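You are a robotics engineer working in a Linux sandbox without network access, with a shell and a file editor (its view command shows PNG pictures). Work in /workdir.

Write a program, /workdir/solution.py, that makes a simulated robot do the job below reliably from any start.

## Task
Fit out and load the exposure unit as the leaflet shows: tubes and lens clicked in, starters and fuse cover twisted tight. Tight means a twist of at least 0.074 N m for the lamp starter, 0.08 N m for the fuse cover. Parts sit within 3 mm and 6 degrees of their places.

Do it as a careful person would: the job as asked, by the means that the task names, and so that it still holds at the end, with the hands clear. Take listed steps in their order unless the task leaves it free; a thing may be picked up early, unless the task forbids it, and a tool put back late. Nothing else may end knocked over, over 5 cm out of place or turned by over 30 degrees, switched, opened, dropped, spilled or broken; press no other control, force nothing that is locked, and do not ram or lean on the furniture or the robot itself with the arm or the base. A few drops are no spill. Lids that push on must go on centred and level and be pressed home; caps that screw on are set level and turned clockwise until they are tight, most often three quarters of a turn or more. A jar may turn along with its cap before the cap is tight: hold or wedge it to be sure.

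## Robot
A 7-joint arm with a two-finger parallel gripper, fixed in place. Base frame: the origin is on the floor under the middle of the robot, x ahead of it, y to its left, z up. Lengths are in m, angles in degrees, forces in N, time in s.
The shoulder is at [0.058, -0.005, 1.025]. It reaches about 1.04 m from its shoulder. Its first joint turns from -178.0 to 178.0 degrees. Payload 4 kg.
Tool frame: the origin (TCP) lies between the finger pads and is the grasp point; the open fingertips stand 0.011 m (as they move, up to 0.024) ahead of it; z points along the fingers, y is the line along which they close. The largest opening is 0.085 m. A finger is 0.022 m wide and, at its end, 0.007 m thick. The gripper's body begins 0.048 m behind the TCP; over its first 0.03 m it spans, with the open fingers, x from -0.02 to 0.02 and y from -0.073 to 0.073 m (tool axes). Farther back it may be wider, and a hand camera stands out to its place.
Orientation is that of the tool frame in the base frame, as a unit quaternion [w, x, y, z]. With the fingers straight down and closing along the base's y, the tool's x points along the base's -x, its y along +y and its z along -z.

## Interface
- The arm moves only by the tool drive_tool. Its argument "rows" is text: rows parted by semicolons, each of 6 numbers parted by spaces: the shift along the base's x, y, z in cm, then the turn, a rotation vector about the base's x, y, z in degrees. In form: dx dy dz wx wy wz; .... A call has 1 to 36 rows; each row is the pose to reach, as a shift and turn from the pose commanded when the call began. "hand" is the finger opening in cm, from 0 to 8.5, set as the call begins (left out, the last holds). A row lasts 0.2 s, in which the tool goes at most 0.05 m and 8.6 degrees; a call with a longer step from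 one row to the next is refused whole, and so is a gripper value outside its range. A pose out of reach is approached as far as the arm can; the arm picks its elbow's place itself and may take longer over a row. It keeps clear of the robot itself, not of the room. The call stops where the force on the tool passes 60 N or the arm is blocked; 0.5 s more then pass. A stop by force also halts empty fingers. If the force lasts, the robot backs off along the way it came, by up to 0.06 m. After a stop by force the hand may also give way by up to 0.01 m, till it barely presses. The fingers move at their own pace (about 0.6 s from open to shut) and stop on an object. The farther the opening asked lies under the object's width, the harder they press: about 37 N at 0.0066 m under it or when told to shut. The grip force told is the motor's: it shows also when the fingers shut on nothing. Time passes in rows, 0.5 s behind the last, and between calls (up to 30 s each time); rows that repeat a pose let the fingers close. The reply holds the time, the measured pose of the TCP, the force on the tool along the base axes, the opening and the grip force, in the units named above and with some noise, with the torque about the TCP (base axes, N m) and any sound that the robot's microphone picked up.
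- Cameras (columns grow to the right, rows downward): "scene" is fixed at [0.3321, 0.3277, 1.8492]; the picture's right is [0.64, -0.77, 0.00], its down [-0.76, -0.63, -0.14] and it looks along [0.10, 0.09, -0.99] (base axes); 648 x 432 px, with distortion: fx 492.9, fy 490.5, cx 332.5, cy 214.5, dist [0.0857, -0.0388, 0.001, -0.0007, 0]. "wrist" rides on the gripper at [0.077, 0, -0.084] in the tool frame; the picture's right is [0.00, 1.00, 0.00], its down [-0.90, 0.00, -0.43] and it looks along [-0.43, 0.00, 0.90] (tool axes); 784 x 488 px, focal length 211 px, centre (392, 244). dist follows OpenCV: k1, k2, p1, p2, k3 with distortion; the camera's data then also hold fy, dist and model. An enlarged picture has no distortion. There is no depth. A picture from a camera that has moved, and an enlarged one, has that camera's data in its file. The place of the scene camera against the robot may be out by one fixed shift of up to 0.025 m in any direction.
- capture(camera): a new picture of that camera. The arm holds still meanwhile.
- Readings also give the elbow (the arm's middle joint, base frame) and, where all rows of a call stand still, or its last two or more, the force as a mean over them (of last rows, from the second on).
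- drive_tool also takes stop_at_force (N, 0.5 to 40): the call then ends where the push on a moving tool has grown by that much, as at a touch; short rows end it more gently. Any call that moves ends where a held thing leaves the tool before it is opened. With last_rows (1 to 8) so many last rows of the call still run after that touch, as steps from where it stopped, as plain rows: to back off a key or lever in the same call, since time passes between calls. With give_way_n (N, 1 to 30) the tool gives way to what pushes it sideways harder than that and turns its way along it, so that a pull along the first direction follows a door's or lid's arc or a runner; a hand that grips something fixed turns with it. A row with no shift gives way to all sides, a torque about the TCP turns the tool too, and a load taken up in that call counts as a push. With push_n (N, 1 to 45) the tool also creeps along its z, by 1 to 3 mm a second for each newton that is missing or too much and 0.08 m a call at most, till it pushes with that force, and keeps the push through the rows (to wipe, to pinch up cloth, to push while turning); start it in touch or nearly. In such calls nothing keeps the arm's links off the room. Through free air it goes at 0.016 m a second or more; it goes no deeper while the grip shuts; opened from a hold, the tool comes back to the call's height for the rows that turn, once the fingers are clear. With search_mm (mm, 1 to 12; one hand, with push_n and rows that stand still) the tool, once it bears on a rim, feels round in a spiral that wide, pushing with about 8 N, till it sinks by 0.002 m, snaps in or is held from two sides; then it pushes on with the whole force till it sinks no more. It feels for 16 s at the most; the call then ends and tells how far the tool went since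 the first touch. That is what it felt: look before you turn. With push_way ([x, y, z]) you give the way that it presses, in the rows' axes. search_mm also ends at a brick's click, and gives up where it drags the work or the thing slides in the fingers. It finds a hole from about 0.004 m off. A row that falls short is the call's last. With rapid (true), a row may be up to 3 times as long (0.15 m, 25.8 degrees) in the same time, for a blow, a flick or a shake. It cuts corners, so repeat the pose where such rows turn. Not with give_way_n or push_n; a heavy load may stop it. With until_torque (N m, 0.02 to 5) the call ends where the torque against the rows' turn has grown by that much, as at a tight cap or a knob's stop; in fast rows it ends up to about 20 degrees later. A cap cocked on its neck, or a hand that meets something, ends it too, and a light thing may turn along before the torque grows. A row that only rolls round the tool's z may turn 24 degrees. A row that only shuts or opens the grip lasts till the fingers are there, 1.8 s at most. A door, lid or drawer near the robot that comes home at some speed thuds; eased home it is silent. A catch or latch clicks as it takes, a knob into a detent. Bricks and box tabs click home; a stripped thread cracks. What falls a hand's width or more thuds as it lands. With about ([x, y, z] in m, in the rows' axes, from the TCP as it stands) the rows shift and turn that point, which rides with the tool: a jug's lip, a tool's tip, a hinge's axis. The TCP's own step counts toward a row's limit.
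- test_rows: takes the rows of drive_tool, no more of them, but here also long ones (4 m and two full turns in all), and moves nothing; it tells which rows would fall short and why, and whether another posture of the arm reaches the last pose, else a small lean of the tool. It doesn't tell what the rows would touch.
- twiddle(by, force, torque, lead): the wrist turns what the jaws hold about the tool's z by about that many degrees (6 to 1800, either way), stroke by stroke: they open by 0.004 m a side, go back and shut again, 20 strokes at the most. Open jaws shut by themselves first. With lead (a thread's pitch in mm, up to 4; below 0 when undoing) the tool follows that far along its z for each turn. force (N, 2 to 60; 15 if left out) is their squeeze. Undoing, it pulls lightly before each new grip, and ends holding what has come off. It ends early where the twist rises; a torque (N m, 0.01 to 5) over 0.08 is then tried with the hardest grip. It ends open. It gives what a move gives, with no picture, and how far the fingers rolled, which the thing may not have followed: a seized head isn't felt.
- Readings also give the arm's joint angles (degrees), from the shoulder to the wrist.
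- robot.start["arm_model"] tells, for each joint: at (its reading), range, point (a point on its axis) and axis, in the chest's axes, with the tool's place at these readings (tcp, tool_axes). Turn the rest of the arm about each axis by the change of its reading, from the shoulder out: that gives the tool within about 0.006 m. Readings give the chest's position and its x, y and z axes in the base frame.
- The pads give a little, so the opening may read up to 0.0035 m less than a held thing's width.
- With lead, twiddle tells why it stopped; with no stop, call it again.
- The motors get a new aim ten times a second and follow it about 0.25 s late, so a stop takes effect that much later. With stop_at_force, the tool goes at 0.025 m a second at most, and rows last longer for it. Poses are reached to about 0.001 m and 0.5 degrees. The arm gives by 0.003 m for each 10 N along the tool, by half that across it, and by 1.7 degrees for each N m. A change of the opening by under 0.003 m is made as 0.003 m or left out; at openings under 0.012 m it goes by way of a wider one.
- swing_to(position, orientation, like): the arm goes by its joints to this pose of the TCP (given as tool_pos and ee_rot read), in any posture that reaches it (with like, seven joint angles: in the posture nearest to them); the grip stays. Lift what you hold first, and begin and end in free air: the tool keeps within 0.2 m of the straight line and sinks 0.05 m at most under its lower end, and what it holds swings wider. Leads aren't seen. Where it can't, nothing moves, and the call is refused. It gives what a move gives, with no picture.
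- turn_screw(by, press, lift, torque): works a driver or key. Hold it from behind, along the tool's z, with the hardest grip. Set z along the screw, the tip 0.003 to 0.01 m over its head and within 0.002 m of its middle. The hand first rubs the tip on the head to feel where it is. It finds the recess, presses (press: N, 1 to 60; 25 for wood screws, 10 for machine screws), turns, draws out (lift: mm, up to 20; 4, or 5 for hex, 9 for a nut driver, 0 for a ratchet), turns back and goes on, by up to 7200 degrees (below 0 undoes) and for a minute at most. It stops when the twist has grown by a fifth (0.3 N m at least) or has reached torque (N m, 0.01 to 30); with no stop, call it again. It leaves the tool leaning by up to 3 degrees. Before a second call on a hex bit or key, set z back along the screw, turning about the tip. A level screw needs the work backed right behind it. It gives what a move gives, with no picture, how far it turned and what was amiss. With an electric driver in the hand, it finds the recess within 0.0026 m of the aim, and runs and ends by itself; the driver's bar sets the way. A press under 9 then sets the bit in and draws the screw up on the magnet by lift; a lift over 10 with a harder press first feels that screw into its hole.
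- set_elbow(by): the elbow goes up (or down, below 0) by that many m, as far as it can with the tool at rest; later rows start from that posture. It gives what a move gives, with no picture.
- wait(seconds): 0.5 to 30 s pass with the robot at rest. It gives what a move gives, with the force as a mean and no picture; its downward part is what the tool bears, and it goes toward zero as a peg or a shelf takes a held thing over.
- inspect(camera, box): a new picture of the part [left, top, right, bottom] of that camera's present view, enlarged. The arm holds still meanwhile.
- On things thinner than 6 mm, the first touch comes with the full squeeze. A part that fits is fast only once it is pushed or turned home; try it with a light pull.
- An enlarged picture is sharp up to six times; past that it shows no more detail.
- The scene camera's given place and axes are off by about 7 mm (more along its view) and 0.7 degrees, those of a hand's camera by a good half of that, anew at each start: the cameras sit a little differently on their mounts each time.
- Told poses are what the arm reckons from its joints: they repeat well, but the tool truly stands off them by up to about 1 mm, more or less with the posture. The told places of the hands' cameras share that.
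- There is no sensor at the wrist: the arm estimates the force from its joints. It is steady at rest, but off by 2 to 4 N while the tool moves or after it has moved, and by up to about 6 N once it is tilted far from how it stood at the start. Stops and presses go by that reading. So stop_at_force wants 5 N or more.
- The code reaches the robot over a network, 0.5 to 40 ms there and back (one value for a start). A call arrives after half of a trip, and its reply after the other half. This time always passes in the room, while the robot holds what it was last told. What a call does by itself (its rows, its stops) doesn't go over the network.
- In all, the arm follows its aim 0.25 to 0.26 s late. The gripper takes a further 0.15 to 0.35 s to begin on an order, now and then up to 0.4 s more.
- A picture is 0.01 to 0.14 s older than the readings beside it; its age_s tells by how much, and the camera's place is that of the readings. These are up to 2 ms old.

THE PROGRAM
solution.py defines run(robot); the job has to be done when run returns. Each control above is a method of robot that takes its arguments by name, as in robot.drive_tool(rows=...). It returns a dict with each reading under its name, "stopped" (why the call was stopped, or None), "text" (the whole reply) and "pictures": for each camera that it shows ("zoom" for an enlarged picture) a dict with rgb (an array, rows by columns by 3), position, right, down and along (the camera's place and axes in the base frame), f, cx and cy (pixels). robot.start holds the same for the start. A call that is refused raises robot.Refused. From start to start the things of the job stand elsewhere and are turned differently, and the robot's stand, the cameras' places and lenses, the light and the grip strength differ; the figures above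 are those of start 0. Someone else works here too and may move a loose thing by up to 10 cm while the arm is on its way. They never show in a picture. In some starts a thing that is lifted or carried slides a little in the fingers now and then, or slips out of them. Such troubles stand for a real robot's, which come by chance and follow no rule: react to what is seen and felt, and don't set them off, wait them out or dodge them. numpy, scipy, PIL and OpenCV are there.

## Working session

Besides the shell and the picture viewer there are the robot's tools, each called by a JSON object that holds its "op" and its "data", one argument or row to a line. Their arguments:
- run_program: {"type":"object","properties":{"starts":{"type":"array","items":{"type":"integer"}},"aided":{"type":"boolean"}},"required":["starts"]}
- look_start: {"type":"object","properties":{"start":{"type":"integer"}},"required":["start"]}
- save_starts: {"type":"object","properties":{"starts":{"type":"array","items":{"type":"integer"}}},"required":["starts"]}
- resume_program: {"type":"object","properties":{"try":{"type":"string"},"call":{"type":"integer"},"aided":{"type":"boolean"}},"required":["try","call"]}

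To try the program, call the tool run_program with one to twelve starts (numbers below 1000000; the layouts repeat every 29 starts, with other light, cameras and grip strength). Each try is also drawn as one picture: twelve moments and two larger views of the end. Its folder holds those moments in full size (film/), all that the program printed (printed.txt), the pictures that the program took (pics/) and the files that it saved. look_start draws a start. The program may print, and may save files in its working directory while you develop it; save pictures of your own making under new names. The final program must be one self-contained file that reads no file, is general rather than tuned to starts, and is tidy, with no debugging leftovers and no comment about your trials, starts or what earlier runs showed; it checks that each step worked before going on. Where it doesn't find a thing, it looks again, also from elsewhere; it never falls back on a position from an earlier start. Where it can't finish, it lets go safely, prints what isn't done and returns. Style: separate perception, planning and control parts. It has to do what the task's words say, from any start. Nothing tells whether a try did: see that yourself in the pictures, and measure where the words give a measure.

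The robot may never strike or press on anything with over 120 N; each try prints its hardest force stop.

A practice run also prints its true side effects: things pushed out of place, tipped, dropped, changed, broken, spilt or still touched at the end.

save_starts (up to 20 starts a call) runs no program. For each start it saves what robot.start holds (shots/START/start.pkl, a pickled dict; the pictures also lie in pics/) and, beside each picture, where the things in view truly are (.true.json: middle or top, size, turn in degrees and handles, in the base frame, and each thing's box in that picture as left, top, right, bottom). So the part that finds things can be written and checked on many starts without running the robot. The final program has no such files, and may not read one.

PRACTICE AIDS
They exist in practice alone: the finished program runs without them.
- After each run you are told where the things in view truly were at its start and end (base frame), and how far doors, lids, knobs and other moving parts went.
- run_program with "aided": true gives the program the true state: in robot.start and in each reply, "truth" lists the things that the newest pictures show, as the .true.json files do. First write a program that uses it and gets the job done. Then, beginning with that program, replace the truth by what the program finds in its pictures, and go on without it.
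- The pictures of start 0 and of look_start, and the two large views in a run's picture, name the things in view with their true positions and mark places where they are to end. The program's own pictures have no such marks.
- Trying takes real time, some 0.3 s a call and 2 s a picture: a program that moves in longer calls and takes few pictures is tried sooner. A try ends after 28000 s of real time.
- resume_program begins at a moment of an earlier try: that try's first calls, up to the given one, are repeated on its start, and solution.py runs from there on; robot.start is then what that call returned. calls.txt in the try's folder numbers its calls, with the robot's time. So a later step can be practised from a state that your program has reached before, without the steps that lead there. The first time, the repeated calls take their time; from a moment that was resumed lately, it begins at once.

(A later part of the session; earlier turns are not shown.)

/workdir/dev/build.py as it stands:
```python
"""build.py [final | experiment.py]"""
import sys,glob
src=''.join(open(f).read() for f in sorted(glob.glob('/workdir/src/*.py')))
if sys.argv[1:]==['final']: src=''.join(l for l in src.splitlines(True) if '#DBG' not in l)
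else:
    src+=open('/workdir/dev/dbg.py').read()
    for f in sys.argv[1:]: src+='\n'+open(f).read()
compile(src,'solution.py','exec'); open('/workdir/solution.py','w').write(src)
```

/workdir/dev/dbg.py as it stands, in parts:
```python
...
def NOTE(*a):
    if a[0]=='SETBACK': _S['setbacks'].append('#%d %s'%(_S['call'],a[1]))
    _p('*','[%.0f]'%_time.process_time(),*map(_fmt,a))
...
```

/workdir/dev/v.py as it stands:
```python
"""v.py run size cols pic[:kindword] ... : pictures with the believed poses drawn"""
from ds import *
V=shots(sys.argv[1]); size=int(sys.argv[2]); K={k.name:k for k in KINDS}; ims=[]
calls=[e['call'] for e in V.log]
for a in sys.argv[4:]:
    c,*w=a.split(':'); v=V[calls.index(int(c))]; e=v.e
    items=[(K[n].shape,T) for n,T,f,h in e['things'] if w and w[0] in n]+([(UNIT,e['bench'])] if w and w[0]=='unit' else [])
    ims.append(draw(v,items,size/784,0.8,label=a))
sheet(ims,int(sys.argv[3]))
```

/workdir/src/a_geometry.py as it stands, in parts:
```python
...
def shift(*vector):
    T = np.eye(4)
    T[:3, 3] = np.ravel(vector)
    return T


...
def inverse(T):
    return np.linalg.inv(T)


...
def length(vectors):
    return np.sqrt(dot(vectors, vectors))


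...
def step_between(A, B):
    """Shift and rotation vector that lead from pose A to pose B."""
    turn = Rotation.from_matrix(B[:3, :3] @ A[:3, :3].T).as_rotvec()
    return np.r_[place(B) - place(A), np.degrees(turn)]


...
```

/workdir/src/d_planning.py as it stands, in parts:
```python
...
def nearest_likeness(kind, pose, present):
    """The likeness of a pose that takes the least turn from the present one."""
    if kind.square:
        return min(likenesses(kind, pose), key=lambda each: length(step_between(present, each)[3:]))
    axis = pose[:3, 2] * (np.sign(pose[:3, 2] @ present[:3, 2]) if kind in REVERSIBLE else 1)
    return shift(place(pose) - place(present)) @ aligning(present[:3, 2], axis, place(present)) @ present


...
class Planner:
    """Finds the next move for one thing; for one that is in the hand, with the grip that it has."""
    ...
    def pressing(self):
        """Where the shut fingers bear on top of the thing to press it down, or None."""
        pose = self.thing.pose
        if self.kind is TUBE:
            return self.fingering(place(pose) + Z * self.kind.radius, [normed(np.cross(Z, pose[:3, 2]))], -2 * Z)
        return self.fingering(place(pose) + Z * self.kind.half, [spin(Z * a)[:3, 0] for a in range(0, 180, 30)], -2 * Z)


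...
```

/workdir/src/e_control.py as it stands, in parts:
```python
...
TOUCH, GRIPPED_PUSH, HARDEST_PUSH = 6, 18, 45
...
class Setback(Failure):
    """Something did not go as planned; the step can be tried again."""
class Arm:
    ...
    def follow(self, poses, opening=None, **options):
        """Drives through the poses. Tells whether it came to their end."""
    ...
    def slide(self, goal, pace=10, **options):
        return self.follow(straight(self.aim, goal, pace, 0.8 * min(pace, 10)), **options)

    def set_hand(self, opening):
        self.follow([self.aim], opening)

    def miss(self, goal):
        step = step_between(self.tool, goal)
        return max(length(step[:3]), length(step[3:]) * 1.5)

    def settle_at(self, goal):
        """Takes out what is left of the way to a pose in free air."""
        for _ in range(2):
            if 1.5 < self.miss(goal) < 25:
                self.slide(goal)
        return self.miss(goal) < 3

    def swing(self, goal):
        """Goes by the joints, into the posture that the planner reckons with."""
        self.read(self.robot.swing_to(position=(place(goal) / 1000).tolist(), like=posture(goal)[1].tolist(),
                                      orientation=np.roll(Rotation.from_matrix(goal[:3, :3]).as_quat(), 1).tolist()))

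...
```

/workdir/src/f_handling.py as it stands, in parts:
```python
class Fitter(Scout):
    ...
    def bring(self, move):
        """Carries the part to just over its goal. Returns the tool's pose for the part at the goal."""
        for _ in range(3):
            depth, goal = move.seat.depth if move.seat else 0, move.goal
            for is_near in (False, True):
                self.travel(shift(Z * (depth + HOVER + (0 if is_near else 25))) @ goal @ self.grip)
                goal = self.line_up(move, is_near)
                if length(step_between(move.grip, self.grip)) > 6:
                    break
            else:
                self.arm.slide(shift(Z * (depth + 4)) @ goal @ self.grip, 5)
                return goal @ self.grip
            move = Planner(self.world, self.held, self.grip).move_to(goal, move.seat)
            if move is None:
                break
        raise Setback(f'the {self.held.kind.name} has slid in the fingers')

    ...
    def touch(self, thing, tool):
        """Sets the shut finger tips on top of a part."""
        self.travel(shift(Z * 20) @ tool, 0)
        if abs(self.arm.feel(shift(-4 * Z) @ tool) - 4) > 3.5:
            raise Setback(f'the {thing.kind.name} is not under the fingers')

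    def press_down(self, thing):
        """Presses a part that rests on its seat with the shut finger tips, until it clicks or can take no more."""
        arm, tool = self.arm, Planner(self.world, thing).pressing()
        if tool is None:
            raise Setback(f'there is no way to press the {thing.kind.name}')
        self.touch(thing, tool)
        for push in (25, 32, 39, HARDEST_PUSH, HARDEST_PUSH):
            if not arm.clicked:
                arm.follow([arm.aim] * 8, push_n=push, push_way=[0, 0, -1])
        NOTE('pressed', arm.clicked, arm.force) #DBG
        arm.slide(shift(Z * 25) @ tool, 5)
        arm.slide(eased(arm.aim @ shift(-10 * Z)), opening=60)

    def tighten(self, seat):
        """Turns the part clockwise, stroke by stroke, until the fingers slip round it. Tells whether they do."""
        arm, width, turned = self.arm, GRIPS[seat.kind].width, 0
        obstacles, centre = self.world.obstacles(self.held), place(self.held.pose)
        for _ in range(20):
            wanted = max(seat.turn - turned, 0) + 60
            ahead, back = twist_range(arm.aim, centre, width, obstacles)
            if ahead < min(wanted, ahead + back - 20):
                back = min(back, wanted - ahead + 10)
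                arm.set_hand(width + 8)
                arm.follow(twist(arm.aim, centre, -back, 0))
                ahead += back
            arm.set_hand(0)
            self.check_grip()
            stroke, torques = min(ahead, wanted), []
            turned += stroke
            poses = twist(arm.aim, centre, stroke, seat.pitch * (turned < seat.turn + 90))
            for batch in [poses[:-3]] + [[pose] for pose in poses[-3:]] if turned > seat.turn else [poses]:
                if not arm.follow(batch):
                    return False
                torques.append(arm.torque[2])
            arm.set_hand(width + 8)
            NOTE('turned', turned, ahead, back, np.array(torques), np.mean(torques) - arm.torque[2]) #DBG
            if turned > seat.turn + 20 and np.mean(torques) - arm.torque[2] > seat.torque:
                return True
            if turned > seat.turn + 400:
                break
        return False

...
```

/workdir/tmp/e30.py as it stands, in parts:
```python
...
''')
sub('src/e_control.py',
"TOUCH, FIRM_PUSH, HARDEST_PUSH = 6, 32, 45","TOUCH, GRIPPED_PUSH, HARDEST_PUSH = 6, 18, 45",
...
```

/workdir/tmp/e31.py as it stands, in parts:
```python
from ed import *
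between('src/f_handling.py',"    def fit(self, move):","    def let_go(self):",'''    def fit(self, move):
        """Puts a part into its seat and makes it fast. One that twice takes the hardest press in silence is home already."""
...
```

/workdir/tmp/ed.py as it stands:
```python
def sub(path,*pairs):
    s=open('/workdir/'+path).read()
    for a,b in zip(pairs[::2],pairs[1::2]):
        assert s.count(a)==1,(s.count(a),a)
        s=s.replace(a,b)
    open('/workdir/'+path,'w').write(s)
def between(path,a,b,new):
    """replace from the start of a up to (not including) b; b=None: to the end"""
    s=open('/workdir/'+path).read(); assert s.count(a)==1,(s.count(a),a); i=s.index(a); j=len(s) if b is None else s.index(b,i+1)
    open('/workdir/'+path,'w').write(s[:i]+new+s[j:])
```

```bash
cd /workdir; W=170 dev/L 019_start0 0 34 | grep -v pic | cut -c1-170; N=1 W=150 dev/L 019_start0 35 999 | grep -v 'stand-off\|examined\|SEAT\|seat \['
```

```text
#0 t651 [611.4 363. 829.7] F [-2.2 1. 5.6] T [-0.45, -0.18, -0.08] w20.3 g37 [22 56 -20 60 14 60 36]
#1 t652 [186.8 -76.9 78.4] F [-3.7 -0.1 10.1] T [-0.48, -0.1, -0.06] w20.3 g37 [22 56 -20 60 14 60 36]
#2 t652 [186.8 -76.8 78.4] F [-4.6 -0.7 12.5] T [-0.49, -0.09, -0.06] w20.3 g36 [22 56 -20 60 14 60 36]
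#3 t654 [186.6 -76.9 78.3] F [-3.6 -1.1 14.7] T [-0.5, -0.1, -0.09] w20.3 g36 [22 56 -20 60 14 59 35]
#4 t654 [186.7 -77. 78.3] F [-3.7 -0.1 18.5] T [-0.52, -0.06, -0.09] w20.3 g36 [22 56 -20 61 14 59 36]
#5 t656 [186.8 -76.9 78.4] F [-2.2 1. 5.9] T [-0.49, -0.14, -0.11] w20.3 g37 [22 56 -20 60 14 59 36]
#6 t657 [186.7 -77. 78.4] F [-0.5 2. 1.5] T [-0.45, -0.17, -0.09] w29.6 g0 [22 56 -20 60 14 59 36]
#7 t659 [189.5 -82.8 119.6] F [-1.5 1.2 -0.6] T [-0.24, -0.3, -0.03] w29.6 g0 [21 53 -21 59 13 64 36]
#8 t662 [183.4 -192.7 126.4] F [-0.7 1. 1.4] T [-0.4, -0.14, -0.04] w84.6 g0 [45 32 8 103 22 28 -23]
#9 t663 [183.5 -192.7 126.2] F [-0.5 0.9 1.6] T [-0.39, -0.1, -0.03] w84.6 g0 [45 32 8 103 22 28 -23]
#10 t664 [183.5 -192.7 126.3] F [-0.6 1.1 1.4] T [-0.43, -0.11, -0.04] w84.6 g0 [45 32 8 103 22 28 -23]
#11 t666 [183.5 -193.7 287.6] F [0.2 0.1 0.] T [-0.31, -0.15, -0.16] w84.6 g0 [42 20 3 88 17 54 -13]
#12 t667 [183.8 -193.9 289.9] F [-0.2 1.3 -0.4] T [-0.4, -0.26, -0.22] w84.6 g0 [39 20 0 88 18 55 -14]
#13 t669 [183.8 -194.3 129.] F [-0.7 1.6 2.3] T [-0.31, -0.09, -0.2] w84.6 g0 [44 31 6 104 26 29 -27]
#15 t672 [231.9 -133.7 161.8] F [-1.9 1.5 -1.3] T [-0.27, -0.27, 0.0] w84.6 g0 [23 59 -10 36 3 96 5]
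#17 t674 [124.4 -107.6 157.5] F [-0.4 0.8 1.] T [-0.19, -0.11, 0.08] w84.6 g0 [42 57 -4 41 12 90 -11]
* examined <lens [185.3 -74.6 59.2] ax [-0.03 0.04 1.] s1.00 err [0.3 -0.2 -0.5] true tilt 0 yaw -161> <lens [185.5 -74.7 59.8] ax [-0.02 -0.01 1.] s0.75 err [0.5 -0.3 0.
* holds True
#19 t677 [185.7 -74.3 114.4] F [-3.4 1.4 -0.6] T [-0.35, -0.54, -0.06] w0.0 g28 [33 58 -1 45 1 77 -34]
#20 t680 [185.4 -74.6 94.] F [-2.5 0.9 2.5] T [-0.15, -0.36, -0.13] w0.0 g27 [33 59 -1 47 1 74 -34] stopped in row 9: FORCE; the commanded pose now lies on the row's line
#21 t681 [185.4 -74.4 93.9] F [-4.1 -0.4 7.2] T [-0.17, -0.34, -0.13] w0.0 g27 [33 59 -1 47 1 74 -34]
#22 t683 [185.8 -73.2 93.3] F [-9.2 -3.8 26.1] T [-0.28, -0.17, -0.1] w0.0 g27 [33 59 -1 48 1 73 -34]
#23 t685 [185.7 -73.9 92.7] F [-10.6 -4.7 31.4] T [-0.31, -0.09, -0.06] w0.0 g27 [33 59 -1 48 1 73 -34] heard: snap
* pressed True [-10.6 -4.7 31.4]
#24 t687 [185.4 -74.7 98.2] F [-1.9 0.4 0.1] T [-0.07, -0.34, 0.0] w0.0 g28 [33 59 -1 47 1 74 -34]
#25 t688 [185.3 -74.9 108.5] F [-2. 2. -0.3] T [-0.37, -0.46, -0.04] w60.5 g0 [33 58 -1 46 1 76 -34]
* confirm <lens [185.2 -74.6 58.2] ax [-0. -0. 1.] s1.00 err [0.2 -0.2 -0.5] true tilt 0 yaw -162> 0.15
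* True True
* SEAT
#27 t692 [-159.8 -311.6 108.] F [-1. 0.8 1.] T [-0.21, -0.33, -0.12] w85.0 g0 [73 27 -7 114 29 27 -30]
#28 t693 [-159.8 -311.5 107.8] F [-1. 0.8 1.1] T [-0.22, -0.33, -0.11] w85.0 g0 [73 27 -7 114 29 27 -30]
#29 t694 [-159.8 -311.5 107.8] F [-1.1 0.7 1.1] T [-0.21, -0.35, -0.12] w85.0 g0 [73 27 -7 114 29 27 -30]
#30 t696 [-159.5 -311.5 269.3] F [-2.1 2. 0.] T [-0.34, -0.48, -0.21] w85.0 g0 [66 14 -16 98 17 55 -15]
#31 t697 [-159.9 -311.6 290.5] F [-1.1 2.7 0.2] T [-0.5, -0.24, -0.3] w85.0 g0 [77 12 -2 96 11 58 -9]
#32 t699 [-160. -311.8 127.3] F [-1.2 1.9 0.1] T [-0.36, -0.33, 0.0] w85.0 g0 [79 25 0 113 18 30 -20]
#34 t702 [-157.9 -222.9 130.3] F [-0.8 -1. 0.3] T [0.22, -0.16, 0.06] w85.0 g0 [60 53 -10 56 2 87 6]
#37 * move fuse cover cost 0.4 tilt 7->7 goal [136. -50. 78.] seat grip [2.6 0. 19.2] q7 -30->57
#44 * in hand [0.12 -0.18 0.08 -0.11 -0.26 0.17] 0.67 <cover [136.5 -49.9 139.] ax [-0.01 0. 1.] s1.00 err [0.4 0.1 -0.7] true tilt 0 yaw 135>
#44 * unit [-0.01 0.18 0.06] 0.72
#46 * in hand [-0.35 0.19 -0.24 -1.03 0.16 9.73] 0.65 <cover [136.1 -49.8 114.4] ax [0. 0. 1.] s1.00 err [0.6 -0.3 -0.3] true tilt 0 yaw 135>
#48 * in hand [0.33 0.02 0.23 -0.3 -0.33 0.73] 0.71 <cover [136.5 -50.2 139.2] ax [-0.01 0.01 1.] s1.00 err [0.3 0. -0.5] true tilt 0 yaw 135>
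#48 * unit [0.02 0.01 -0.01] 0.71
#50 * in hand [-0.22 0.03 -0.16 -0.37 0.4 3.42] 0.76 <cover [136.2 -50. 114.6] ax [0. -0. 1.] s1.00 err [0.8 -0.4 -0.2] true tilt 0 yaw 135>
#53 * felt 4.06 [-0.12 0.02 4.06 -0.29 -0.15 -0.01]
#59 * turned 280 280 90 [0.14] 0.01
#66 * turned 565 285 285 [-0.02] 0.05
#74 * turned 780 225 225 [0.41 0.49 0.49 0.29] 0.45
#77 * confirm <cover [136. -49.4 78.] ax [-0. -0. 1.] s0.80 err [-0.1 0.8 -0.7] true tilt 0 yaw 135> 0.21
#81 * unit checked [0.32 -0.21 0.07] 0.74 1
#87 * move glass top cost 2.4 tilt 7->7 goal [-0. 0. 56.] seat grip [2.7 -90. 25.3] q7 69->92
#94 * in hand [-0.49 -0.57 3.59 2.29 -0.06 0.29] 0.77 <top [0.6 -0.7 98.7] ax 2.5/-0.3 s1.00 err [0.2 0. -1.1] true tilt 3 yaw 0>
#96 * in hand [0.03 -0.02 0.64 0.4 0.07 -0.01] 0.78 <top [0.8 -0.4 76.5] ax 0.5/-0.2 s1.00 err [1. -0.4 -1.3] true tilt 1 yaw 0>
#99 * felt -0.44 [0.01 -0.02 -0.44 -0.02 0.37 -0.18]
#102 * confirm <top [0.4 0.3 56.6] ax 0.1/-0.1 s0.85 err [0.6 0.3 -0.2] true tilt 0 yaw 0> 0.18
#106 * unit checked [0.24 0.22 -0.12] 0.81 1
#112 * move coated screen cost 3.3 tilt 16->15 goal [-0. 0. 64.] seat grip [-5.3 71. 29.] q7 19->98
#119 * in hand [-0.21 -0.05 0.37 0.29 -0.06 0.18] 0.76 <screen [0.7 0.5 116.1] ax 0.3/-0.1 s1.00 err [0.2 0.1 -0.7] true tilt 0 yaw 90>
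#123 * in hand [-0.08 -0.05 -0.09 -0.17 -0.09 0.07] 0.78 <screen [0.7 0.1 91.] ax 0.2/-0.2 s1.00 err [0.3 -0.2 -0.7] true tilt 0 yaw 90>
#126 * felt -0.23 [0.74 0.29 -0.24 0.22 -0.12 0.26]
#129 * confirm <screen [-0.1 0.5 64.] ax 0.1/0.3 s0.76 err [0.9 0.1 -0.8] true tilt 0 yaw 90> 0.26
#133 * unit checked [-0.14 0.83 -0.18] 0.83 1
#139 * move pressure pad cost 0.2 tilt 16->15 goal [0. 0. 91.] seat grip [5.2 1.4 30.6] q7 -18->13
#146 * in hand [0.35 -0.86 0.07 2.57 1.16 1.31] 0.82 <pad [-1.2 0. 152.7] ax 3.2/-0.5 s1.00 err [-0.9 0.2 -1.] true tilt 0 yaw -90>
#148 * in hand [-0.39 0.94 0.01 -2.92 -1.2 -0.42] 0.72 <pad [1. -0.6 127.3] ax 3.1/-0.5 s1.00 err [0.5 0.2 -1.5] true tilt 3 yaw -90>
#151 * felt 0.09 [-0.12 0.24 0.1 -0.11 0.04 -0.08]
#154 * confirm <pad [-0.3 -0. 91.5] ax 0.1/0.8 s0.98 err [-0. 0.1 -0.3] true tilt 0 yaw -90> 0.44
#160 * move ring weight cost 1.3 tilt 15->15 goal [0. 0. 90.] seat grip [4.3 0. 19.] q7 93->-6
#167 * in hand [-0.16 -0.2 -0.11 -0.03 -0.01 0.35] 0.95 <weight [0.3 -0.6 175.6] ax [0. 0. 1.] s1.00 err [-0.2 0.3 -0.1] true tilt 0 yaw -25>
#167 * unit [-0.5 -1.04 0.2] 0.85
#169 * in hand [-0.1 0.18 -0.07 -0.18 -0. 0.21] 0.93 <weight [-0.4 0.6 150.2] ax [0. 0. 1.] s1.00 err [0.2 -0.4 -0.6] true tilt 0 yaw -25>
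#172 * felt 0.96 [-0. -0.16 0.96 0.2 0. 0.05]
#175 * confirm <weight [-0.8 0. 90.5] ax [0. 0.01 1.] s0.85 err [-0.2 0.4 -0.3] true tilt 0 yaw -25> 0.24
#181 * move ring weight cost 1.3 tilt 16->15 goal [-0. 0. 106.] seat grip [4.3 0. 19.] q7 -70->-43
#188 * in hand [-0.44 -0.44 -0.31 0.34 0.14 0.01] 0.91 <weight [0.3 -0.8 175.7] ax [-0. -0.01 1.] s1.00 err [0.2 0.4 -0.1] true tilt 0 yaw -119>
#188 * unit [0.5 0.93 -0.24] 0.82
#190 * in hand [-0.22 0.35 -0.15 -0.08 -0.3 0.45] 0.88 <weight [0.8 -0.9 150.] ax [0. 0. 1.] s1.00 err [0.4 -0.1 -0.7] true tilt 0 yaw -118>
#193 * felt 0.77 [-0.54 0.04 0.77 0.2 -0.23 0.02]
#196 * confirm <weight [-0.3 -0.1 106.3] ax [0. 0. 1.] s0.97 err [0.1 -0. -0.5] true tilt 0 yaw -118> 0.08
```

```bash
cd /workdir; W=330 dev/L 018_start12 369 374; cd tmp; cat > e32.py <<'E'
from ed import *
sub('src/e_control.py',
"""            if 1.5 < self.miss(goal) < 25:
                self.slide(goal)
""","""            if 1.5 < self.miss(goal) < 25:
                self.aim = self.tool
                self.slide(goal)
""",
'''    def swing(self, goal):''','''    def push(self, forces):
        """Presses down with one force after another until something clicks, then lifts off."""
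        for force in forces:
            if self.clicked or not self.follow([self.aim] * 8, push_n=force, push_way=[0, 0, -1]):
                break
        NOTE('pressed', self.clicked, self.force) #DBG
        self.slide(shift(Z * (25 + max(self.force[2], 0))) @ self.aim)
        self.aim = self.tool

    def swing(self, goal):''')
between('src/f_handling.py',"        arm, tool = self.arm, Planner(self.world, thing).pressing()","    def tighten(self, seat):",'''        tool = Planner(self.world, thing).pressing()
        if tool is None:
            raise Setback(f'there is no way to press the {thing.kind.name}')
        self.touch(thing, tool)
        self.arm.push([25, 32, 39, HARDEST_PUSH, HARDEST_PUSH])
        self.arm.set_hand(60)

''')
sub('src/f_handling.py',
"""                if length(step_between(move.grip, self.grip)) > 6:
""","""                planned = self.arm.tool @ inverse(move.grip)
                if length(step_between(planned, nearest_likeness(self.held.kind, self.held.pose, planned))) > 6:
""")
E
python e32.py; cd ..; python dev/build.py
```

```text
#369 t599 [134.8 -49. 109.5] F [-1. 1.4 1.3] T [-0.23, -0.21, 0.19] w27.6 g31 [-80 55 -24 56 21 72 44] stopped in row 9: FORCE; the commanded pose now lies on the row's line, as far along as the tool got
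#370 t600 [134.8 -49. 109.5] F [-0.7 1.6 0.5] T [-0.26, -0.17, 0.22] w27.6 g32 [-80 55 -24 56 21 72 44] stopped in row 3: FORCE; the commanded pose now lies on the row's line, as far along as the tool got
* felt 9.08 [0.47 0.64 9.06 -0.09 -0.06 -0.]
#371 t605 [136.2 -49.2 104.4] F [0.2 1.6 0.9] T [-0.38, 0.06, 0.06] w27.6 g32 [-80 56 -24 57 20 70 44] the tool went since the first touch: [-0.0012, -0.0008, -0.0052] stopped in row 1: it sank and bears again, or is held from two sides; the commanded pose is now the measured one
#372 t606 [136.1 -49.2 104.3] F [0. 1. 0.5] T [-0.28, -0.06, 0.11] w27.6 g32 [-80 56 -24 57 20 71 44] stopped in row 2: FORCE; the commanded pose now lies on the row's line, as far along as the tool got
* searched 3.86
#373 t607 [136.2 -49.2 104.2] F [-0.5 1.3 0.2] T [-0.27, -0.06, 0.09] w35.5 g0 [-80 56 -24 57 20 71 44]
#374 t610 [135.8 -50.9 103.8] F [-0.9 1.2 0.3] T [-0.25, -0.13, 0.11] w35.5 g0 [-86 60 -42 56 36 76 126]
```

{"op": "run_program", "data": {
  "starts": [1,2,4,6,7,8,14,19],
  "aided": true
}}

```text
start 1: the program ran to its end; ended at 1074 s after 640 calls; force stops 0; side effects: none; picture: runs/020_start1/film.png
truly, at the start (base frame, m): ring weight middle [0.165, 0.57, 0.76], turned 140.0 degrees; ring weight middle [0.11, 0.622, 0.76], turned -134.0 degrees; cartridge fuse middle [0.283, 0.526, 0.771], turned -162.0 degrees; glass top middle [0.328, 0.703, 0.768], turned -45.0 degrees; coated screen middle [0.81, 0.308, 0.765], turned 52.0 degrees; pressure pad middle [0.709, 0.071, 0.789], turned -148.0 degrees; lamp tube middle [0.216, 0.626, 0.76], turned 123.0 degrees; lamp tube middle [0.496, 0.319, 0.764], turned -45.0 degrees; lamp tube middle [0.343, 0.406, 0.764], turned -45.0 degrees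; lamp tube middle [0.463, 0.286, 0.764], turned -45.0 degrees; lamp starter middle [0.783, 0.164, 0.763], turned 31.0 degrees; lamp starter middle [0.641, 0.195, 0.763], turned -16.0 degrees; lamp starter middle [0.518, 0.152, 0.75], turned -143.0 degrees; lamp starter middle [0.633, 0.315, 0.763], turned 47.0 degrees; fuse cover middle [0.262, 0.479, 0.767], turned -169.0 degrees; pilot lens middle [0.201, 0.52, 0.762], turned 133.0 degrees
truly, at the end (base frame, m): ring weight middle [0.499, 0.514, 0.842], turned 109.0 degrees; ring weight middle [0.499, 0.513, 0.858], turned -163.0 degrees; glass top middle [0.498, 0.514, 0.808], turned -45.0 degrees; coated screen middle [0.499, 0.516, 0.816], turned 135.0 degrees; pressure pad middle [0.499, 0.513, 0.843], turned -45.0 degrees; lamp starter middle [0.68, 0.439, 0.817], turned 155.0 degrees; lamp starter middle [0.609, 0.439, 0.817], turned -88.0 degrees; lamp starter middle [0.644, 0.403, 0.817], turned 75.0 degrees; lamp starter middle [0.644, 0.474, 0.817], turned -104.0 degrees; fuse cover middle [0.559, 0.382, 0.83], turned -60.0 degrees; pilot lens middle [0.576, 0.33, 0.81], turned -31.0 degrees; lamp case middle [0.535, 0.478, 0.788], turned -45.0 degrees; lamp board middle [0.503, 0.446, 0.753], turned -45.0 degrees; exposure leaflet middle [0.708, 0.686, 0.873], turned -38.0 degrees
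fitted 16 calls 641 pics 193 cpu 72 | #164 the fingers did not close on the lamp starter; #190 something is in the way to the lamp starter; #216 something is in the way to the lamp starter

start 2: the program ran to its end; ended at 936 s after 473 calls; force stops 0; side effects: none; picture: runs/020_start2/film.png
truly, at the start (base frame, m): ring weight middle [0.183, 0.491, 0.76], turned -58.0 degrees; ring weight middle [0.077, 0.602, 0.756], turned 49.0 degrees; cartridge fuse middle [0.234, 0.537, 0.771], turned -152.0 degrees; glass top middle [0.328, 0.632, 0.768], turned -45.0 degrees; coated screen middle [0.811, 0.23, 0.765], turned 40.0 degrees; pressure pad middle [0.728, 0.019, 0.789], turned 44.0 degrees; lamp tube middle [0.376, 0.369, 0.764], turned -45.0 degrees; lamp tube middle [0.496, 0.249, 0.764], turned -45.0 degrees; lamp tube middle [0.343, 0.336, 0.764], turned -45.0 degrees; lamp tube middle [0.463, 0.215, 0.764], turned -45.0 degrees; lamp starter middle [0.632, 0.116, 0.763], turned 33.0 degrees; lamp starter middle [0.657, 0.172, 0.763], turned 80.0 degrees; lamp starter middle [0.55, 0.054, 0.75], turned -128.0 degrees; lamp starter middle [0.619, 0.052, 0.763], turned 120.0 degrees; fuse cover middle [0.222, 0.395, 0.753], turned 140.0 degrees; pilot lens middle [0.274, 0.49, 0.762], turned 66.0 degrees
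truly, at the end (base frame, m): ring weight middle [0.183, 0.491, 0.76], turned -58.0 degrees; ring weight middle [0.077, 0.602, 0.756], turned 49.0 degrees; cartridge fuse middle [0.234, 0.537, 0.771], turned -152.0 degrees; glass top middle [0.328, 0.632, 0.768], turned -45.0 degrees; coated screen middle [0.811, 0.23, 0.765], turned 40.0 degrees; pressure pad middle [0.728, 0.019, 0.789], turned 44.0 degrees; lamp tube middle [0.485, 0.429, 0.778], turned -45.0 degrees; lamp tube middle [0.513, 0.458, 0.778], turned 135.0 degrees; lamp tube middle [0.541, 0.486, 0.778], turned 135.0 degrees; lamp tube middle [0.456, 0.401, 0.778], turned 135.0 degrees; lamp starter middle [0.634, 0.117, 0.762], turned 33.0 degrees; lamp starter middle [0.561, 0.138, 0.762], turned -10.0 degrees; lamp starter middle [0.55, 0.054, 0.75], turned -128.0 degrees; fuse cover middle [0.222, 0.395, 0.753], turned 140.0 degrees; pilot lens middle [0.274, 0.49, 0.762], turned 66.0 degrees; lamp case middle [0.535, 0.407, 0.788], turned -45.0 degrees
Stopped: the lamp starter has moved. Not fitted: lamp starter, lamp starter, lamp starter, lamp starter, fuse, pilot lens, fuse cover, glass top, coated screen, pressure pad, ring weight, ring weight
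fitted 4 calls 474 pics 181 cpu 135 | #187 the lamp starter has moved; #211 the lamp starter has moved; #234 the lamp starter has moved; #258 the lamp starter has moved; #282 the lamp starter has moved; #305 the lamp starter has moved; #329 the lamp starter has moved; #353 the lamp starter has moved; #377 the lamp starter has moved; #401 the lamp starter has moved; #425 the lamp starter has moved; #449 the lamp starter has moved; #473 the lamp starter has moved

start 4: the program ran to its end; ended at 1124 s after 654 calls; force stops 0; side effects: none; picture: runs/020_start4/film.png
truly, at the start (base frame, m): ring weight middle [0.185, 0.522, 0.76], turned -137.0 degrees; ring weight middle [0.121, 0.564, 0.76], turned 32.0 degrees; cartridge fuse middle [0.317, 0.433, 0.771], turned -36.0 degrees; glass top middle [0.328, 0.632, 0.768], turned -45.0 degrees; coated screen middle [0.757, 0.227, 0.765], turned -45.0 degrees; pressure pad middle [0.743, -0.038, 0.788], turned -161.0 degrees; lamp tube middle [0.376, 0.369, 0.764], turned -45.0 degrees; lamp tube middle [0.496, 0.249, 0.764], turned -45.0 degrees; lamp tube middle [0.343, 0.336, 0.764], turned -45.0 degrees; lamp tube middle [0.463, 0.215, 0.764], turned -45.0 degrees; lamp starter middle [0.592, 0.062, 0.762], turned 108.0 degrees; lamp starter middle [0.543, 0.158, 0.762], turned -6.0 degrees; lamp starter middle [0.834, 0.131, 0.763], turned -54.0 degrees; lamp starter middle [0.566, 0.09, 0.763], turned -51.0 degrees; fuse cover middle [0.264, 0.427, 0.767], turned -45.0 degrees; pilot lens middle [0.116, 0.71, 0.75], turned 46.0 degrees
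truly, at the end (base frame, m): ring weight middle [0.5, 0.444, 0.858], turned -45.0 degrees; ring weight middle [0.5, 0.443, 0.842], turned -45.0 degrees; glass top middle [0.499, 0.444, 0.808], turned -45.0 degrees; coated screen middle [0.501, 0.445, 0.816], turned -45.0 degrees; pressure pad middle [0.5, 0.444, 0.843], turned -44.0 degrees; lamp starter middle [0.68, 0.368, 0.817], turned -174.0 degrees; lamp starter middle [0.645, 0.333, 0.817], turned 150.0 degrees; lamp starter middle [0.645, 0.403, 0.817], turned -169.0 degrees; lamp starter middle [0.609, 0.368, 0.817], turned 2.0 degrees; fuse cover middle [0.56, 0.312, 0.83], turned 44.0 degrees; pilot lens middle [0.577, 0.259, 0.81], turned 120.0 degrees; lamp case middle [0.535, 0.407, 0.788], turned -45.0 degrees; lamp board middle [0.503, 0.375, 0.753], turned -45.0 degrees; exposure leaflet middle [0.697, 0.62, 0.873], turned -51.0 degrees
fitted 16 calls 655 pics 197 cpu 77 | #523 the part has slipped out of the fingers

start 6: the program ran to its end; ended at 1031 s after 592 calls; force stops 0; side effects: none; picture: runs/020_start6/film.png
truly, at the start (base frame, m): ring weight middle [0.231, 0.563, 0.76], turned -45.0 degrees; ring weight middle [0.175, 0.691, 0.758], turned 141.0 degrees; cartridge fuse middle [0.387, 0.518, 0.771], turned 23.0 degrees; glass top middle [0.363, 0.668, 0.768], turned -45.0 degrees; coated screen middle [0.793, 0.262, 0.765], turned -45.0 degrees; pressure pad middle [0.764, -0.012, 0.788], turned 138.0 degrees; lamp tube middle [0.411, 0.404, 0.764], turned -45.0 degrees; lamp tube middle [0.531, 0.284, 0.764], turned -45.0 degrees; lamp tube middle [0.378, 0.371, 0.764], turned -45.0 degrees; lamp tube middle [0.498, 0.251, 0.764], turned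 -45.0 degrees; lamp starter middle [0.624, 0.111, 0.762], turned 25.0 degrees; lamp starter middle [0.653, 0.25, 0.762], turned -8.0 degrees; lamp starter middle [0.585, 0.162, 0.763], turned -14.0 degrees; lamp starter middle [0.822, 0.142, 0.763], turned 98.0 degrees; fuse cover middle [0.238, 0.489, 0.767], turned -29.0 degrees; pilot lens middle [0.328, 0.485, 0.762], turned -70.0 degrees
truly, at the end (base frame, m): ring weight middle [0.534, 0.479, 0.842], turned -133.0 degrees; ring weight middle [0.533, 0.479, 0.858], turned 124.0 degrees; glass top middle [0.535, 0.479, 0.808], turned -45.0 degrees; coated screen middle [0.533, 0.478, 0.816], turned -45.0 degrees; pressure pad middle [0.534, 0.479, 0.843], turned -135.0 degrees; lamp starter middle [0.68, 0.439, 0.817], turned -72.0 degrees; lamp starter middle [0.715, 0.403, 0.817], turned -79.0 degrees; lamp starter middle [0.679, 0.368, 0.817], turned -42.0 degrees; fuse cover middle [0.595, 0.347, 0.83], turned -136.0 degrees; pilot lens middle [0.611, 0.295, 0.81], turned 0.0 degrees; lamp case middle [0.57, 0.443, 0.788], turned -45.0 degrees; lamp board middle [0.538, 0.411, 0.753], turned -45.0 degrees; exposure leaflet middle [0.781, 0.628, 0.873], turned -41.0 degrees
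fitted 16 calls 593 pics 172 cpu 72 |

start 7: the program ran to its end; ended at 1115 s after 650 calls; force stops 0; side effects: none; picture: runs/020_start7/film.png
truly, at the start (base frame, m): ring weight middle [0.16, 0.492, 0.76], turned -45.0 degrees; ring weight middle [0.08, 0.561, 0.76], turned -101.0 degrees; cartridge fuse middle [0.309, 0.252, 0.759], turned -147.0 degrees; glass top middle [0.293, 0.597, 0.768], turned -45.0 degrees; coated screen middle [0.722, 0.192, 0.765], turned -45.0 degrees; pressure pad middle [0.749, -0.013, 0.789], turned 44.0 degrees; lamp tube middle [0.341, 0.333, 0.764], turned -45.0 degrees; lamp tube middle [0.461, 0.213, 0.764], turned -45.0 degrees; lamp tube middle [0.307, 0.3, 0.764], turned -45.0 degrees; lamp tube middle [0.428, 0.18, 0.764], turned -45.0 degrees; lamp starter middle [0.638, 0.041, 0.763], turned 94.0 degrees; lamp starter middle [0.655, 0.094, 0.763], turned -16.0 degrees; lamp starter middle [0.609, 0.153, 0.763], turned 107.0 degrees; lamp starter middle [0.508, 0.05, 0.757], turned -113.0 degrees; fuse cover middle [0.199, 0.392, 0.767], turned -45.0 degrees; pilot lens middle [0.235, 0.441, 0.762], turned 30.0 degrees
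truly, at the end (base frame, m): ring weight middle [0.465, 0.408, 0.842], turned -103.0 degrees; ring weight middle [0.465, 0.409, 0.858], turned -103.0 degrees; glass top middle [0.464, 0.409, 0.808], turned -45.0 degrees; coated screen middle [0.465, 0.409, 0.816], turned -45.0 degrees; pressure pad middle [0.465, 0.409, 0.843], turned 135.0 degrees; lamp starter middle [0.645, 0.334, 0.817], turned -34.0 degrees; lamp starter middle [0.574, 0.334, 0.817], turned 1.0 degrees; lamp starter middle [0.609, 0.369, 0.817], turned -53.0 degrees; lamp starter middle [0.609, 0.298, 0.817], turned -120.0 degrees; fuse cover middle [0.524, 0.277, 0.83], turned -45.0 degrees; pilot lens middle [0.541, 0.225, 0.81], turned -127.0 degrees; lamp case middle [0.5, 0.372, 0.788], turned -45.0 degrees; lamp board middle [0.468, 0.34, 0.753], turned -45.0 degrees; exposure leaflet middle [0.643, 0.615, 0.873], turned -42.0 degrees
fitted 16 calls 651 pics 199 cpu 75 | #210 the lamp starter has slid in the fingers; #236 the lamp starter has moved; #312 the lamp starter has slid in the fingers

start 8: the program ran to its end; ended at 1372 s after 794 calls; force stops 0; side effects: none; picture: runs/020_start8/film.png
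truly, at the start (base frame, m): ring weight middle [0.108, 0.386, 0.758], turned 170.0 degrees; ring weight middle [0.051, 0.577, 0.756], turned -110.0 degrees; cartridge fuse middle [0.155, 0.32, 0.745], turned -46.0 degrees; glass top middle [0.257, 0.561, 0.768], turned -45.0 degrees; coated screen middle [0.765, 0.18, 0.765], turned 119.0 degrees; pressure pad middle [0.642, -0.04, 0.789], turned 136.0 degrees; lamp tube middle [0.305, 0.298, 0.764], turned -45.0 degrees; lamp tube middle [0.425, 0.178, 0.764], turned -45.0 degrees; lamp tube middle [0.272, 0.265, 0.764], turned -45.0 degrees; lamp tube middle [0.392, 0.145, 0.764], turned -45.0 degrees; lamp starter middle [0.542, 0.118, 0.763], turned 56.0 degrees; lamp starter middle [0.544, -0.014, 0.763], turned 30.0 degrees; lamp starter middle [0.566, 0.083, 0.763], turned 48.0 degrees; lamp starter middle [0.483, -0.011, 0.75], turned -153.0 degrees; fuse cover middle [0.085, 0.62, 0.754], turned -129.0 degrees; pilot lens middle [0.195, 0.419, 0.762], turned 116.0 degrees
truly, at the end (base frame, m): ring weight middle [0.429, 0.373, 0.858], turned 142.0 degrees; ring weight middle [0.429, 0.373, 0.842], turned 101.0 degrees; glass top middle [0.428, 0.373, 0.808], turned -45.0 degrees; coated screen middle [0.429, 0.373, 0.816], turned 135.0 degrees; pressure pad middle [0.429, 0.373, 0.843], turned 135.0 degrees; lamp starter middle [0.609, 0.297, 0.817], turned -122.0 degrees; lamp starter middle [0.573, 0.262, 0.817], turned -27.0 degrees; lamp starter middle [0.538, 0.297, 0.817], turned 114.0 degrees; lamp starter middle [0.574, 0.333, 0.817], turned 18.0 degrees; fuse cover middle [0.489, 0.241, 0.83], turned 100.0 degrees; pilot lens middle [0.505, 0.189, 0.81], turned 30.0 degrees; lamp case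 middle [0.464, 0.337, 0.788], turned -45.0 degrees; lamp board middle [0.432, 0.305, 0.753], turned -45.0 degrees; exposure leaflet middle [0.656, 0.543, 0.873], turned -44.0 degrees
fitted 16 calls 795 pics 242 cpu 84 | #186 the lamp starter has moved; #217 the lamp starter has slid in the fingers; #290 the lamp starter has moved; #314 the lamp starter has moved; #687 the part has slipped out of the fingers

start 14: the program ran to its end; ended at 1057 s after 615 calls; force stops 0; side effects: none; picture: runs/020_start14/film.png
truly, at the start (base frame, m): ring weight middle [0.089, 0.492, 0.76], turned -45.0 degrees; ring weight middle [0.025, 0.604, 0.76], turned -159.0 degrees; cartridge fuse middle [0.3, 0.495, 0.771], turned 68.0 degrees; glass top middle [0.222, 0.597, 0.768], turned -45.0 degrees; coated screen middle [0.651, 0.192, 0.765], turned -45.0 degrees; pressure pad middle [0.591, 0.008, 0.789], turned -45.0 degrees; lamp tube middle [0.27, 0.333, 0.764], turned -45.0 degrees; lamp tube middle [0.39, 0.213, 0.764], turned -45.0 degrees; lamp tube middle [0.237, 0.3, 0.764], turned -45.0 degrees; lamp tube middle [0.357, 0.18, 0.764], turned -45.0 degrees; lamp starter middle [0.457, 0.085, 0.763], turned 23.0 degrees; lamp starter middle [0.472, 0.145, 0.763], turned 20.0 degrees; lamp starter middle [0.552, 0.134, 0.763], turned 53.0 degrees; lamp starter middle [0.491, 0.047, 0.763], turned -31.0 degrees; fuse cover middle [0.103, 0.413, 0.767], turned -3.0 degrees; pilot lens middle [0.164, 0.431, 0.762], turned 100.0 degrees
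truly, at the end (base frame, m): ring weight middle [0.393, 0.409, 0.858], turned 44.0 degrees; ring weight middle [0.393, 0.409, 0.842], turned 108.0 degrees; glass top middle [0.393, 0.409, 0.808], turned -45.0 degrees; coated screen middle [0.393, 0.408, 0.816], turned 45.0 degrees; pressure pad middle [0.393, 0.409, 0.843], turned -45.0 degrees; lamp starter middle [0.538, 0.368, 0.817], turned -141.0 degrees; lamp starter middle [0.503, 0.332, 0.817], turned -43.0 degrees; lamp starter middle [0.538, 0.297, 0.817], turned -37.0 degrees; fuse cover middle [0.453, 0.276, 0.83], turned 74.0 degrees; pilot lens middle [0.47, 0.224, 0.81], turned 57.0 degrees; lamp case middle [0.429, 0.372, 0.788], turned -45.0 degrees; lamp board middle [0.397, 0.34, 0.753], turned -45.0 degrees; exposure leaflet middle [0.589, 0.574, 0.873], turned -40.0 degrees
fitted 16 calls 616 pics 184 cpu 70 | #305 the lamp starter has moved

start 19: the program ran to its end; ended at 1167 s after 700 calls; force stops 0; side effects: none; picture: runs/020_start19/film.png
truly, at the start (base frame, m): ring weight middle [-0.016, 0.65, 0.756], turned 16.0 degrees; ring weight middle [0.074, 0.732, 0.758], turned -84.0 degrees; cartridge fuse middle [0.092, 0.525, 0.745], turned -38.0 degrees; glass top middle [0.257, 0.703, 0.768], turned -45.0 degrees; coated screen middle [0.687, 0.298, 0.765], turned -45.0 degrees; pressure pad middle [0.641, 0.081, 0.789], turned -94.0 degrees; lamp tube middle [0.305, 0.44, 0.764], turned -45.0 degrees; lamp tube middle [0.425, 0.319, 0.764], turned -45.0 degrees; lamp tube middle [0.272, 0.406, 0.764], turned -45.0 degrees; lamp tube middle [0.392, 0.286, 0.764], turned -45.0 degrees; lamp starter middle [0.574, 0.176, 0.762], turned 39.0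 degrees; lamp starter middle [0.559, 0.268, 0.762], turned 58.0 degrees; lamp starter middle [0.477, 0.15, 0.757], turned -95.0 degrees; lamp starter middle [0.496, 0.241, 0.763], turned -45.0 degrees; fuse cover middle [0.18, 0.484, 0.767], turned 140.0 degrees; pilot lens middle [0.221, 0.561, 0.762], turned -22.0 degrees
truly, at the end (base frame, m): ring weight middle [0.428, 0.514, 0.842], turned -120.0 degrees; ring weight middle [0.427, 0.514, 0.858], turned -170.0 degrees; glass top middle [0.429, 0.515, 0.808], turned -45.0 degrees; coated screen middle [0.429, 0.515, 0.816], turned 45.0 degrees; pressure pad middle [0.428, 0.514, 0.843], turned -135.0 degrees; lamp starter middle [0.539, 0.439, 0.817], turned -84.0 degrees; lamp starter middle [0.574, 0.475, 0.817], turned -3.0 degrees; lamp starter middle [0.574, 0.404, 0.817], turned -132.0 degrees; lamp starter middle [0.609, 0.439, 0.817], turned 152.0 degrees; fuse cover middle [0.489, 0.383, 0.83], turned -150.0 degrees; pilot lens middle [0.506, 0.33, 0.81], turned 105.0 degrees; lamp case middle [0.464, 0.478, 0.788], turned -45.0 degrees; lamp board middle [0.432, 0.446, 0.753], turned -45.0 degrees; exposure leaflet middle [0.733, 0.601, 0.873], turned -44.0 degrees
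fitted 16 calls 701 pics 188 cpu 75 | #82 the lamp tube has moved
```

```bash
cd /workdir; N=1 W=260 dev/L 020_start2 150 260 | grep -v '<[^s]\|<screen' | cut -c1-250 | head -30; W=140 dev/L 020_start2 176 187; cd dev; python v.py 020_start2 600 2 182:starter 186:starter 206:starter 210:starter
```

```text
#150 * felt -0.45 [0.02 -0.15 -0.45 -0.17 0.13 -0.01]
#158 * SEAT lamp starter 4
#164 * examined <starter [303.7 -79.4 10.5] ax [0.82 0.57 0.] s0.89 err [1. -1.3 -0.5] true tilt 90 yaw 124> <starter [302.9 -78.1 11.2] ax [0.82 0.57 0.] s0.96 err [0.2 0. 0.2] true tilt 90 yaw 124> <starter [302.9 -78.1 11.] ax [0.82 0.57 0.01] s0.
#164 * move lamp starter cost 1.5 tilt 0->0 goal [260. -170. 11.] stage grip [19.3 0. 10.] q7 -26->-113
#166 * stand-off [-0.54 -0.33 0.02 -0.02 -0.13 -0.1] 0.99
#171 * in hand [-0.05 0.4 -0.02 -0.13 -0.08 -0.02] 0.94 <starter [258.9 -171.2 49.7] ax [0.58 -0.82 0.] s1.00 err [-1.2 0.2 -0.2] true tilt 91 yaw 32>
#171 * seat [0. 0. 0.]
#173 * in hand [0.1 0.03 0.09 -0.01 -0.05 -0.01] 0.97 <starter [259.3 -171.1 25.] ax [0.58 -0.81 0.] s1.00 err [-0.8 0.4 0.] true tilt 91 yaw 33>
#173 * seat [0. 0. 0.]
#184 * examined <starter [259.7 -171. 11.1] ax [0.58 -0.81 0.] s0.96 err [-0.4 0.4 0.1] true tilt 90 yaw 35> <starter [259.9 -171.3 10.5] ax [0.58 -0.81 -0.] s0.82 err [-0.2 0.1 -0.4] true tilt 90 yaw 35> <starter [259.9 -171.4 10.5] ax [0.58 -0.81 -
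#184 * move lamp starter cost 6.3 tilt 51->37 goal [331. -63. 17.] stage grip [17.6 0. 20.9] q7 -27->115
#186 * stand-off [0.04 2.89 -0.02 -0.2 0.04 -0.37] 0.44
#186 * SETBACK the lamp starter has moved
#194 * unit checked [0.27 0.91 0.07] 0.78 1
#202 * survey 
#202 <starter [326.6 -135.5 10.5] ax [-0.98 0.21 -0.] s0.93 err [-0.3 0.5 -0.5] true tilt 90 yaw 78>
#202 <starter [260.3 -172.2 10.5] ax [0.58 -0.82 -0.] s0.91 err [-0.1 0.4 -0.5] true tilt 90 yaw 35>
#202 <starter [360.1 -191.1 10.5] ax [0.27 0.96 0.] s0.93 err [0. 0.9 -1.5] true tilt 90 yaw 164>
#202 <starter [312.5 -239.3 -1.5] ax [0.99 0.11 0.] s0.91 err [0.7 0.6 -0.4] true tilt 90 yaw -83>
#208 * examined <starter [260.3 -172.2 10.5] ax [0.58 -0.82 -0.] s0.91 err [-0.1 0.4 -0.5] true tilt 90 yaw 35> <starter [260.3 -172.7 11.3] ax [0.58 -0.82 0.01] s0.69 err [-0. -0.1 0.3] true tilt 90 yaw 35> <starter [260.4 -172.7 11.6] ax [0.58 -0.8
#208 * move lamp starter cost 5.9 tilt 51->37 goal [331. -63. 17.] stage grip [15.1 0. 20.9] q7 -27->114
#210 * stand-off [0.34 2.45 -0.28 0.12 -0.02 0.05] 0.41
#210 * SETBACK the lamp starter has moved
#217 * unit checked [0.11 0.04 -0.02] 0.78 1
#225 * survey 
#225 <starter [326.6 -135.6 10.5] ax [-0.98 0.21 -0.] s0.94 err [-0.4 0.4 -0.5] true tilt 90 yaw 78>
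#225 <starter [260.1 -172.2 10.5] ax [0.58 -0.82 -0.] s0.90 err [-0.3 0.4 -0.5] true tilt 90 yaw 35>
#225 <starter [360. -191. 10.5] ax [0.27 0.96 0.] s0.93 err [-0.1 0.9 -1.5] true tilt 90 yaw 164>
#225 <starter [312.3 -239.3 -1.5] ax [0.99 0.11 0.] s0.91 err [0.4 0.6 -0.4] true tilt 90 yaw -83>
#231 * examined <starter [260.1 -172.2 10.5] ax [0.58 -0.82 -0.] s0.90 err [-0.3 0.4 -0.5] true tilt 90 yaw 35> <starter [260.4 -172.6 11.1] ax [0.58 -0.81 0.] s0.91 err [-0. 0. 0.2] true tilt 90 yaw 35> <starter [260.4 -172.6 11.] ax [0.58 -0.82 0.]
#176 t308 [265.8 -178.6 30.4] F [-0.9 -0.7 2.] T [0.19, -0.35, 0.17] w20.8 g34 [20 46 10 91 -10 45 -106] stopped in row 2: FORCE; the comman
#177 t310 [265.7 -178.6 30.4] F [-0.7 -0.5 1.9] T [0.2, -0.34, 0.17] w30.8 g0 [20 46 10 91 -10 45 -106]
#178 t311 [265.8 -178.1 75.7] F [-1.1 -0.4 0.7] T [0.07, -0.33, 0.06] w30.8 g0 [21 42 10 89 -9 50 -107]
#179 t316 [210.5 -253.6 131.6] F [-1.8 0.8 0.] T [-0.1, -0.32, 0.1] w84.8 g0 [5 22 -18 116 20 33 -21]
#180 pic 57
#181 t318 [275.1 -231.8 125.7] F [-0.9 -1.5 1.3] T [0.26, -0.24, -0.02] w84.8 g0 [-14 44 -29 83 6 67 4]
#182 pic 58
#183 t320 [176.5 -184.4 131.1] F [-2.6 -1.1 2.3] T [0.25, -0.45, 0.23] w84.8 g0 [16 44 -19 77 17 78 -23]
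#184 pic 59
* examined <starter [259.7 -171. 11.1] ax [0.58 -0.81 0.] s0.96 err [-0.4 0.4 0.1] true tilt 90 yaw 35> <starter [259.9 -171.3 10.5] ax [0.5
* move lamp starter cost 6.3 tilt 51->37 goal [331. -63. 17.] stage grip [17.6 0. 20.9] q7 -27->115
#185 t329 [292.6 -217.1 55.9] F [0.3 -1.2 0.8] T [0.12, 0.06, 0.09] w44.8 g0 [-34 56 -24 99 -45 47 -43]
#186 pic 60
* stand-off [0.04 2.89 -0.02 -0.2 0.04 -0.37] 0.44
* SETBACK the lamp starter has moved
#187 t330 [292.5 -217.2 55.8] F [0.4 -1.1 0.8] T [0.1, 0.08, 0.1] w54.0 g0 [-34 56 -24 99 -45 47 -43]
```

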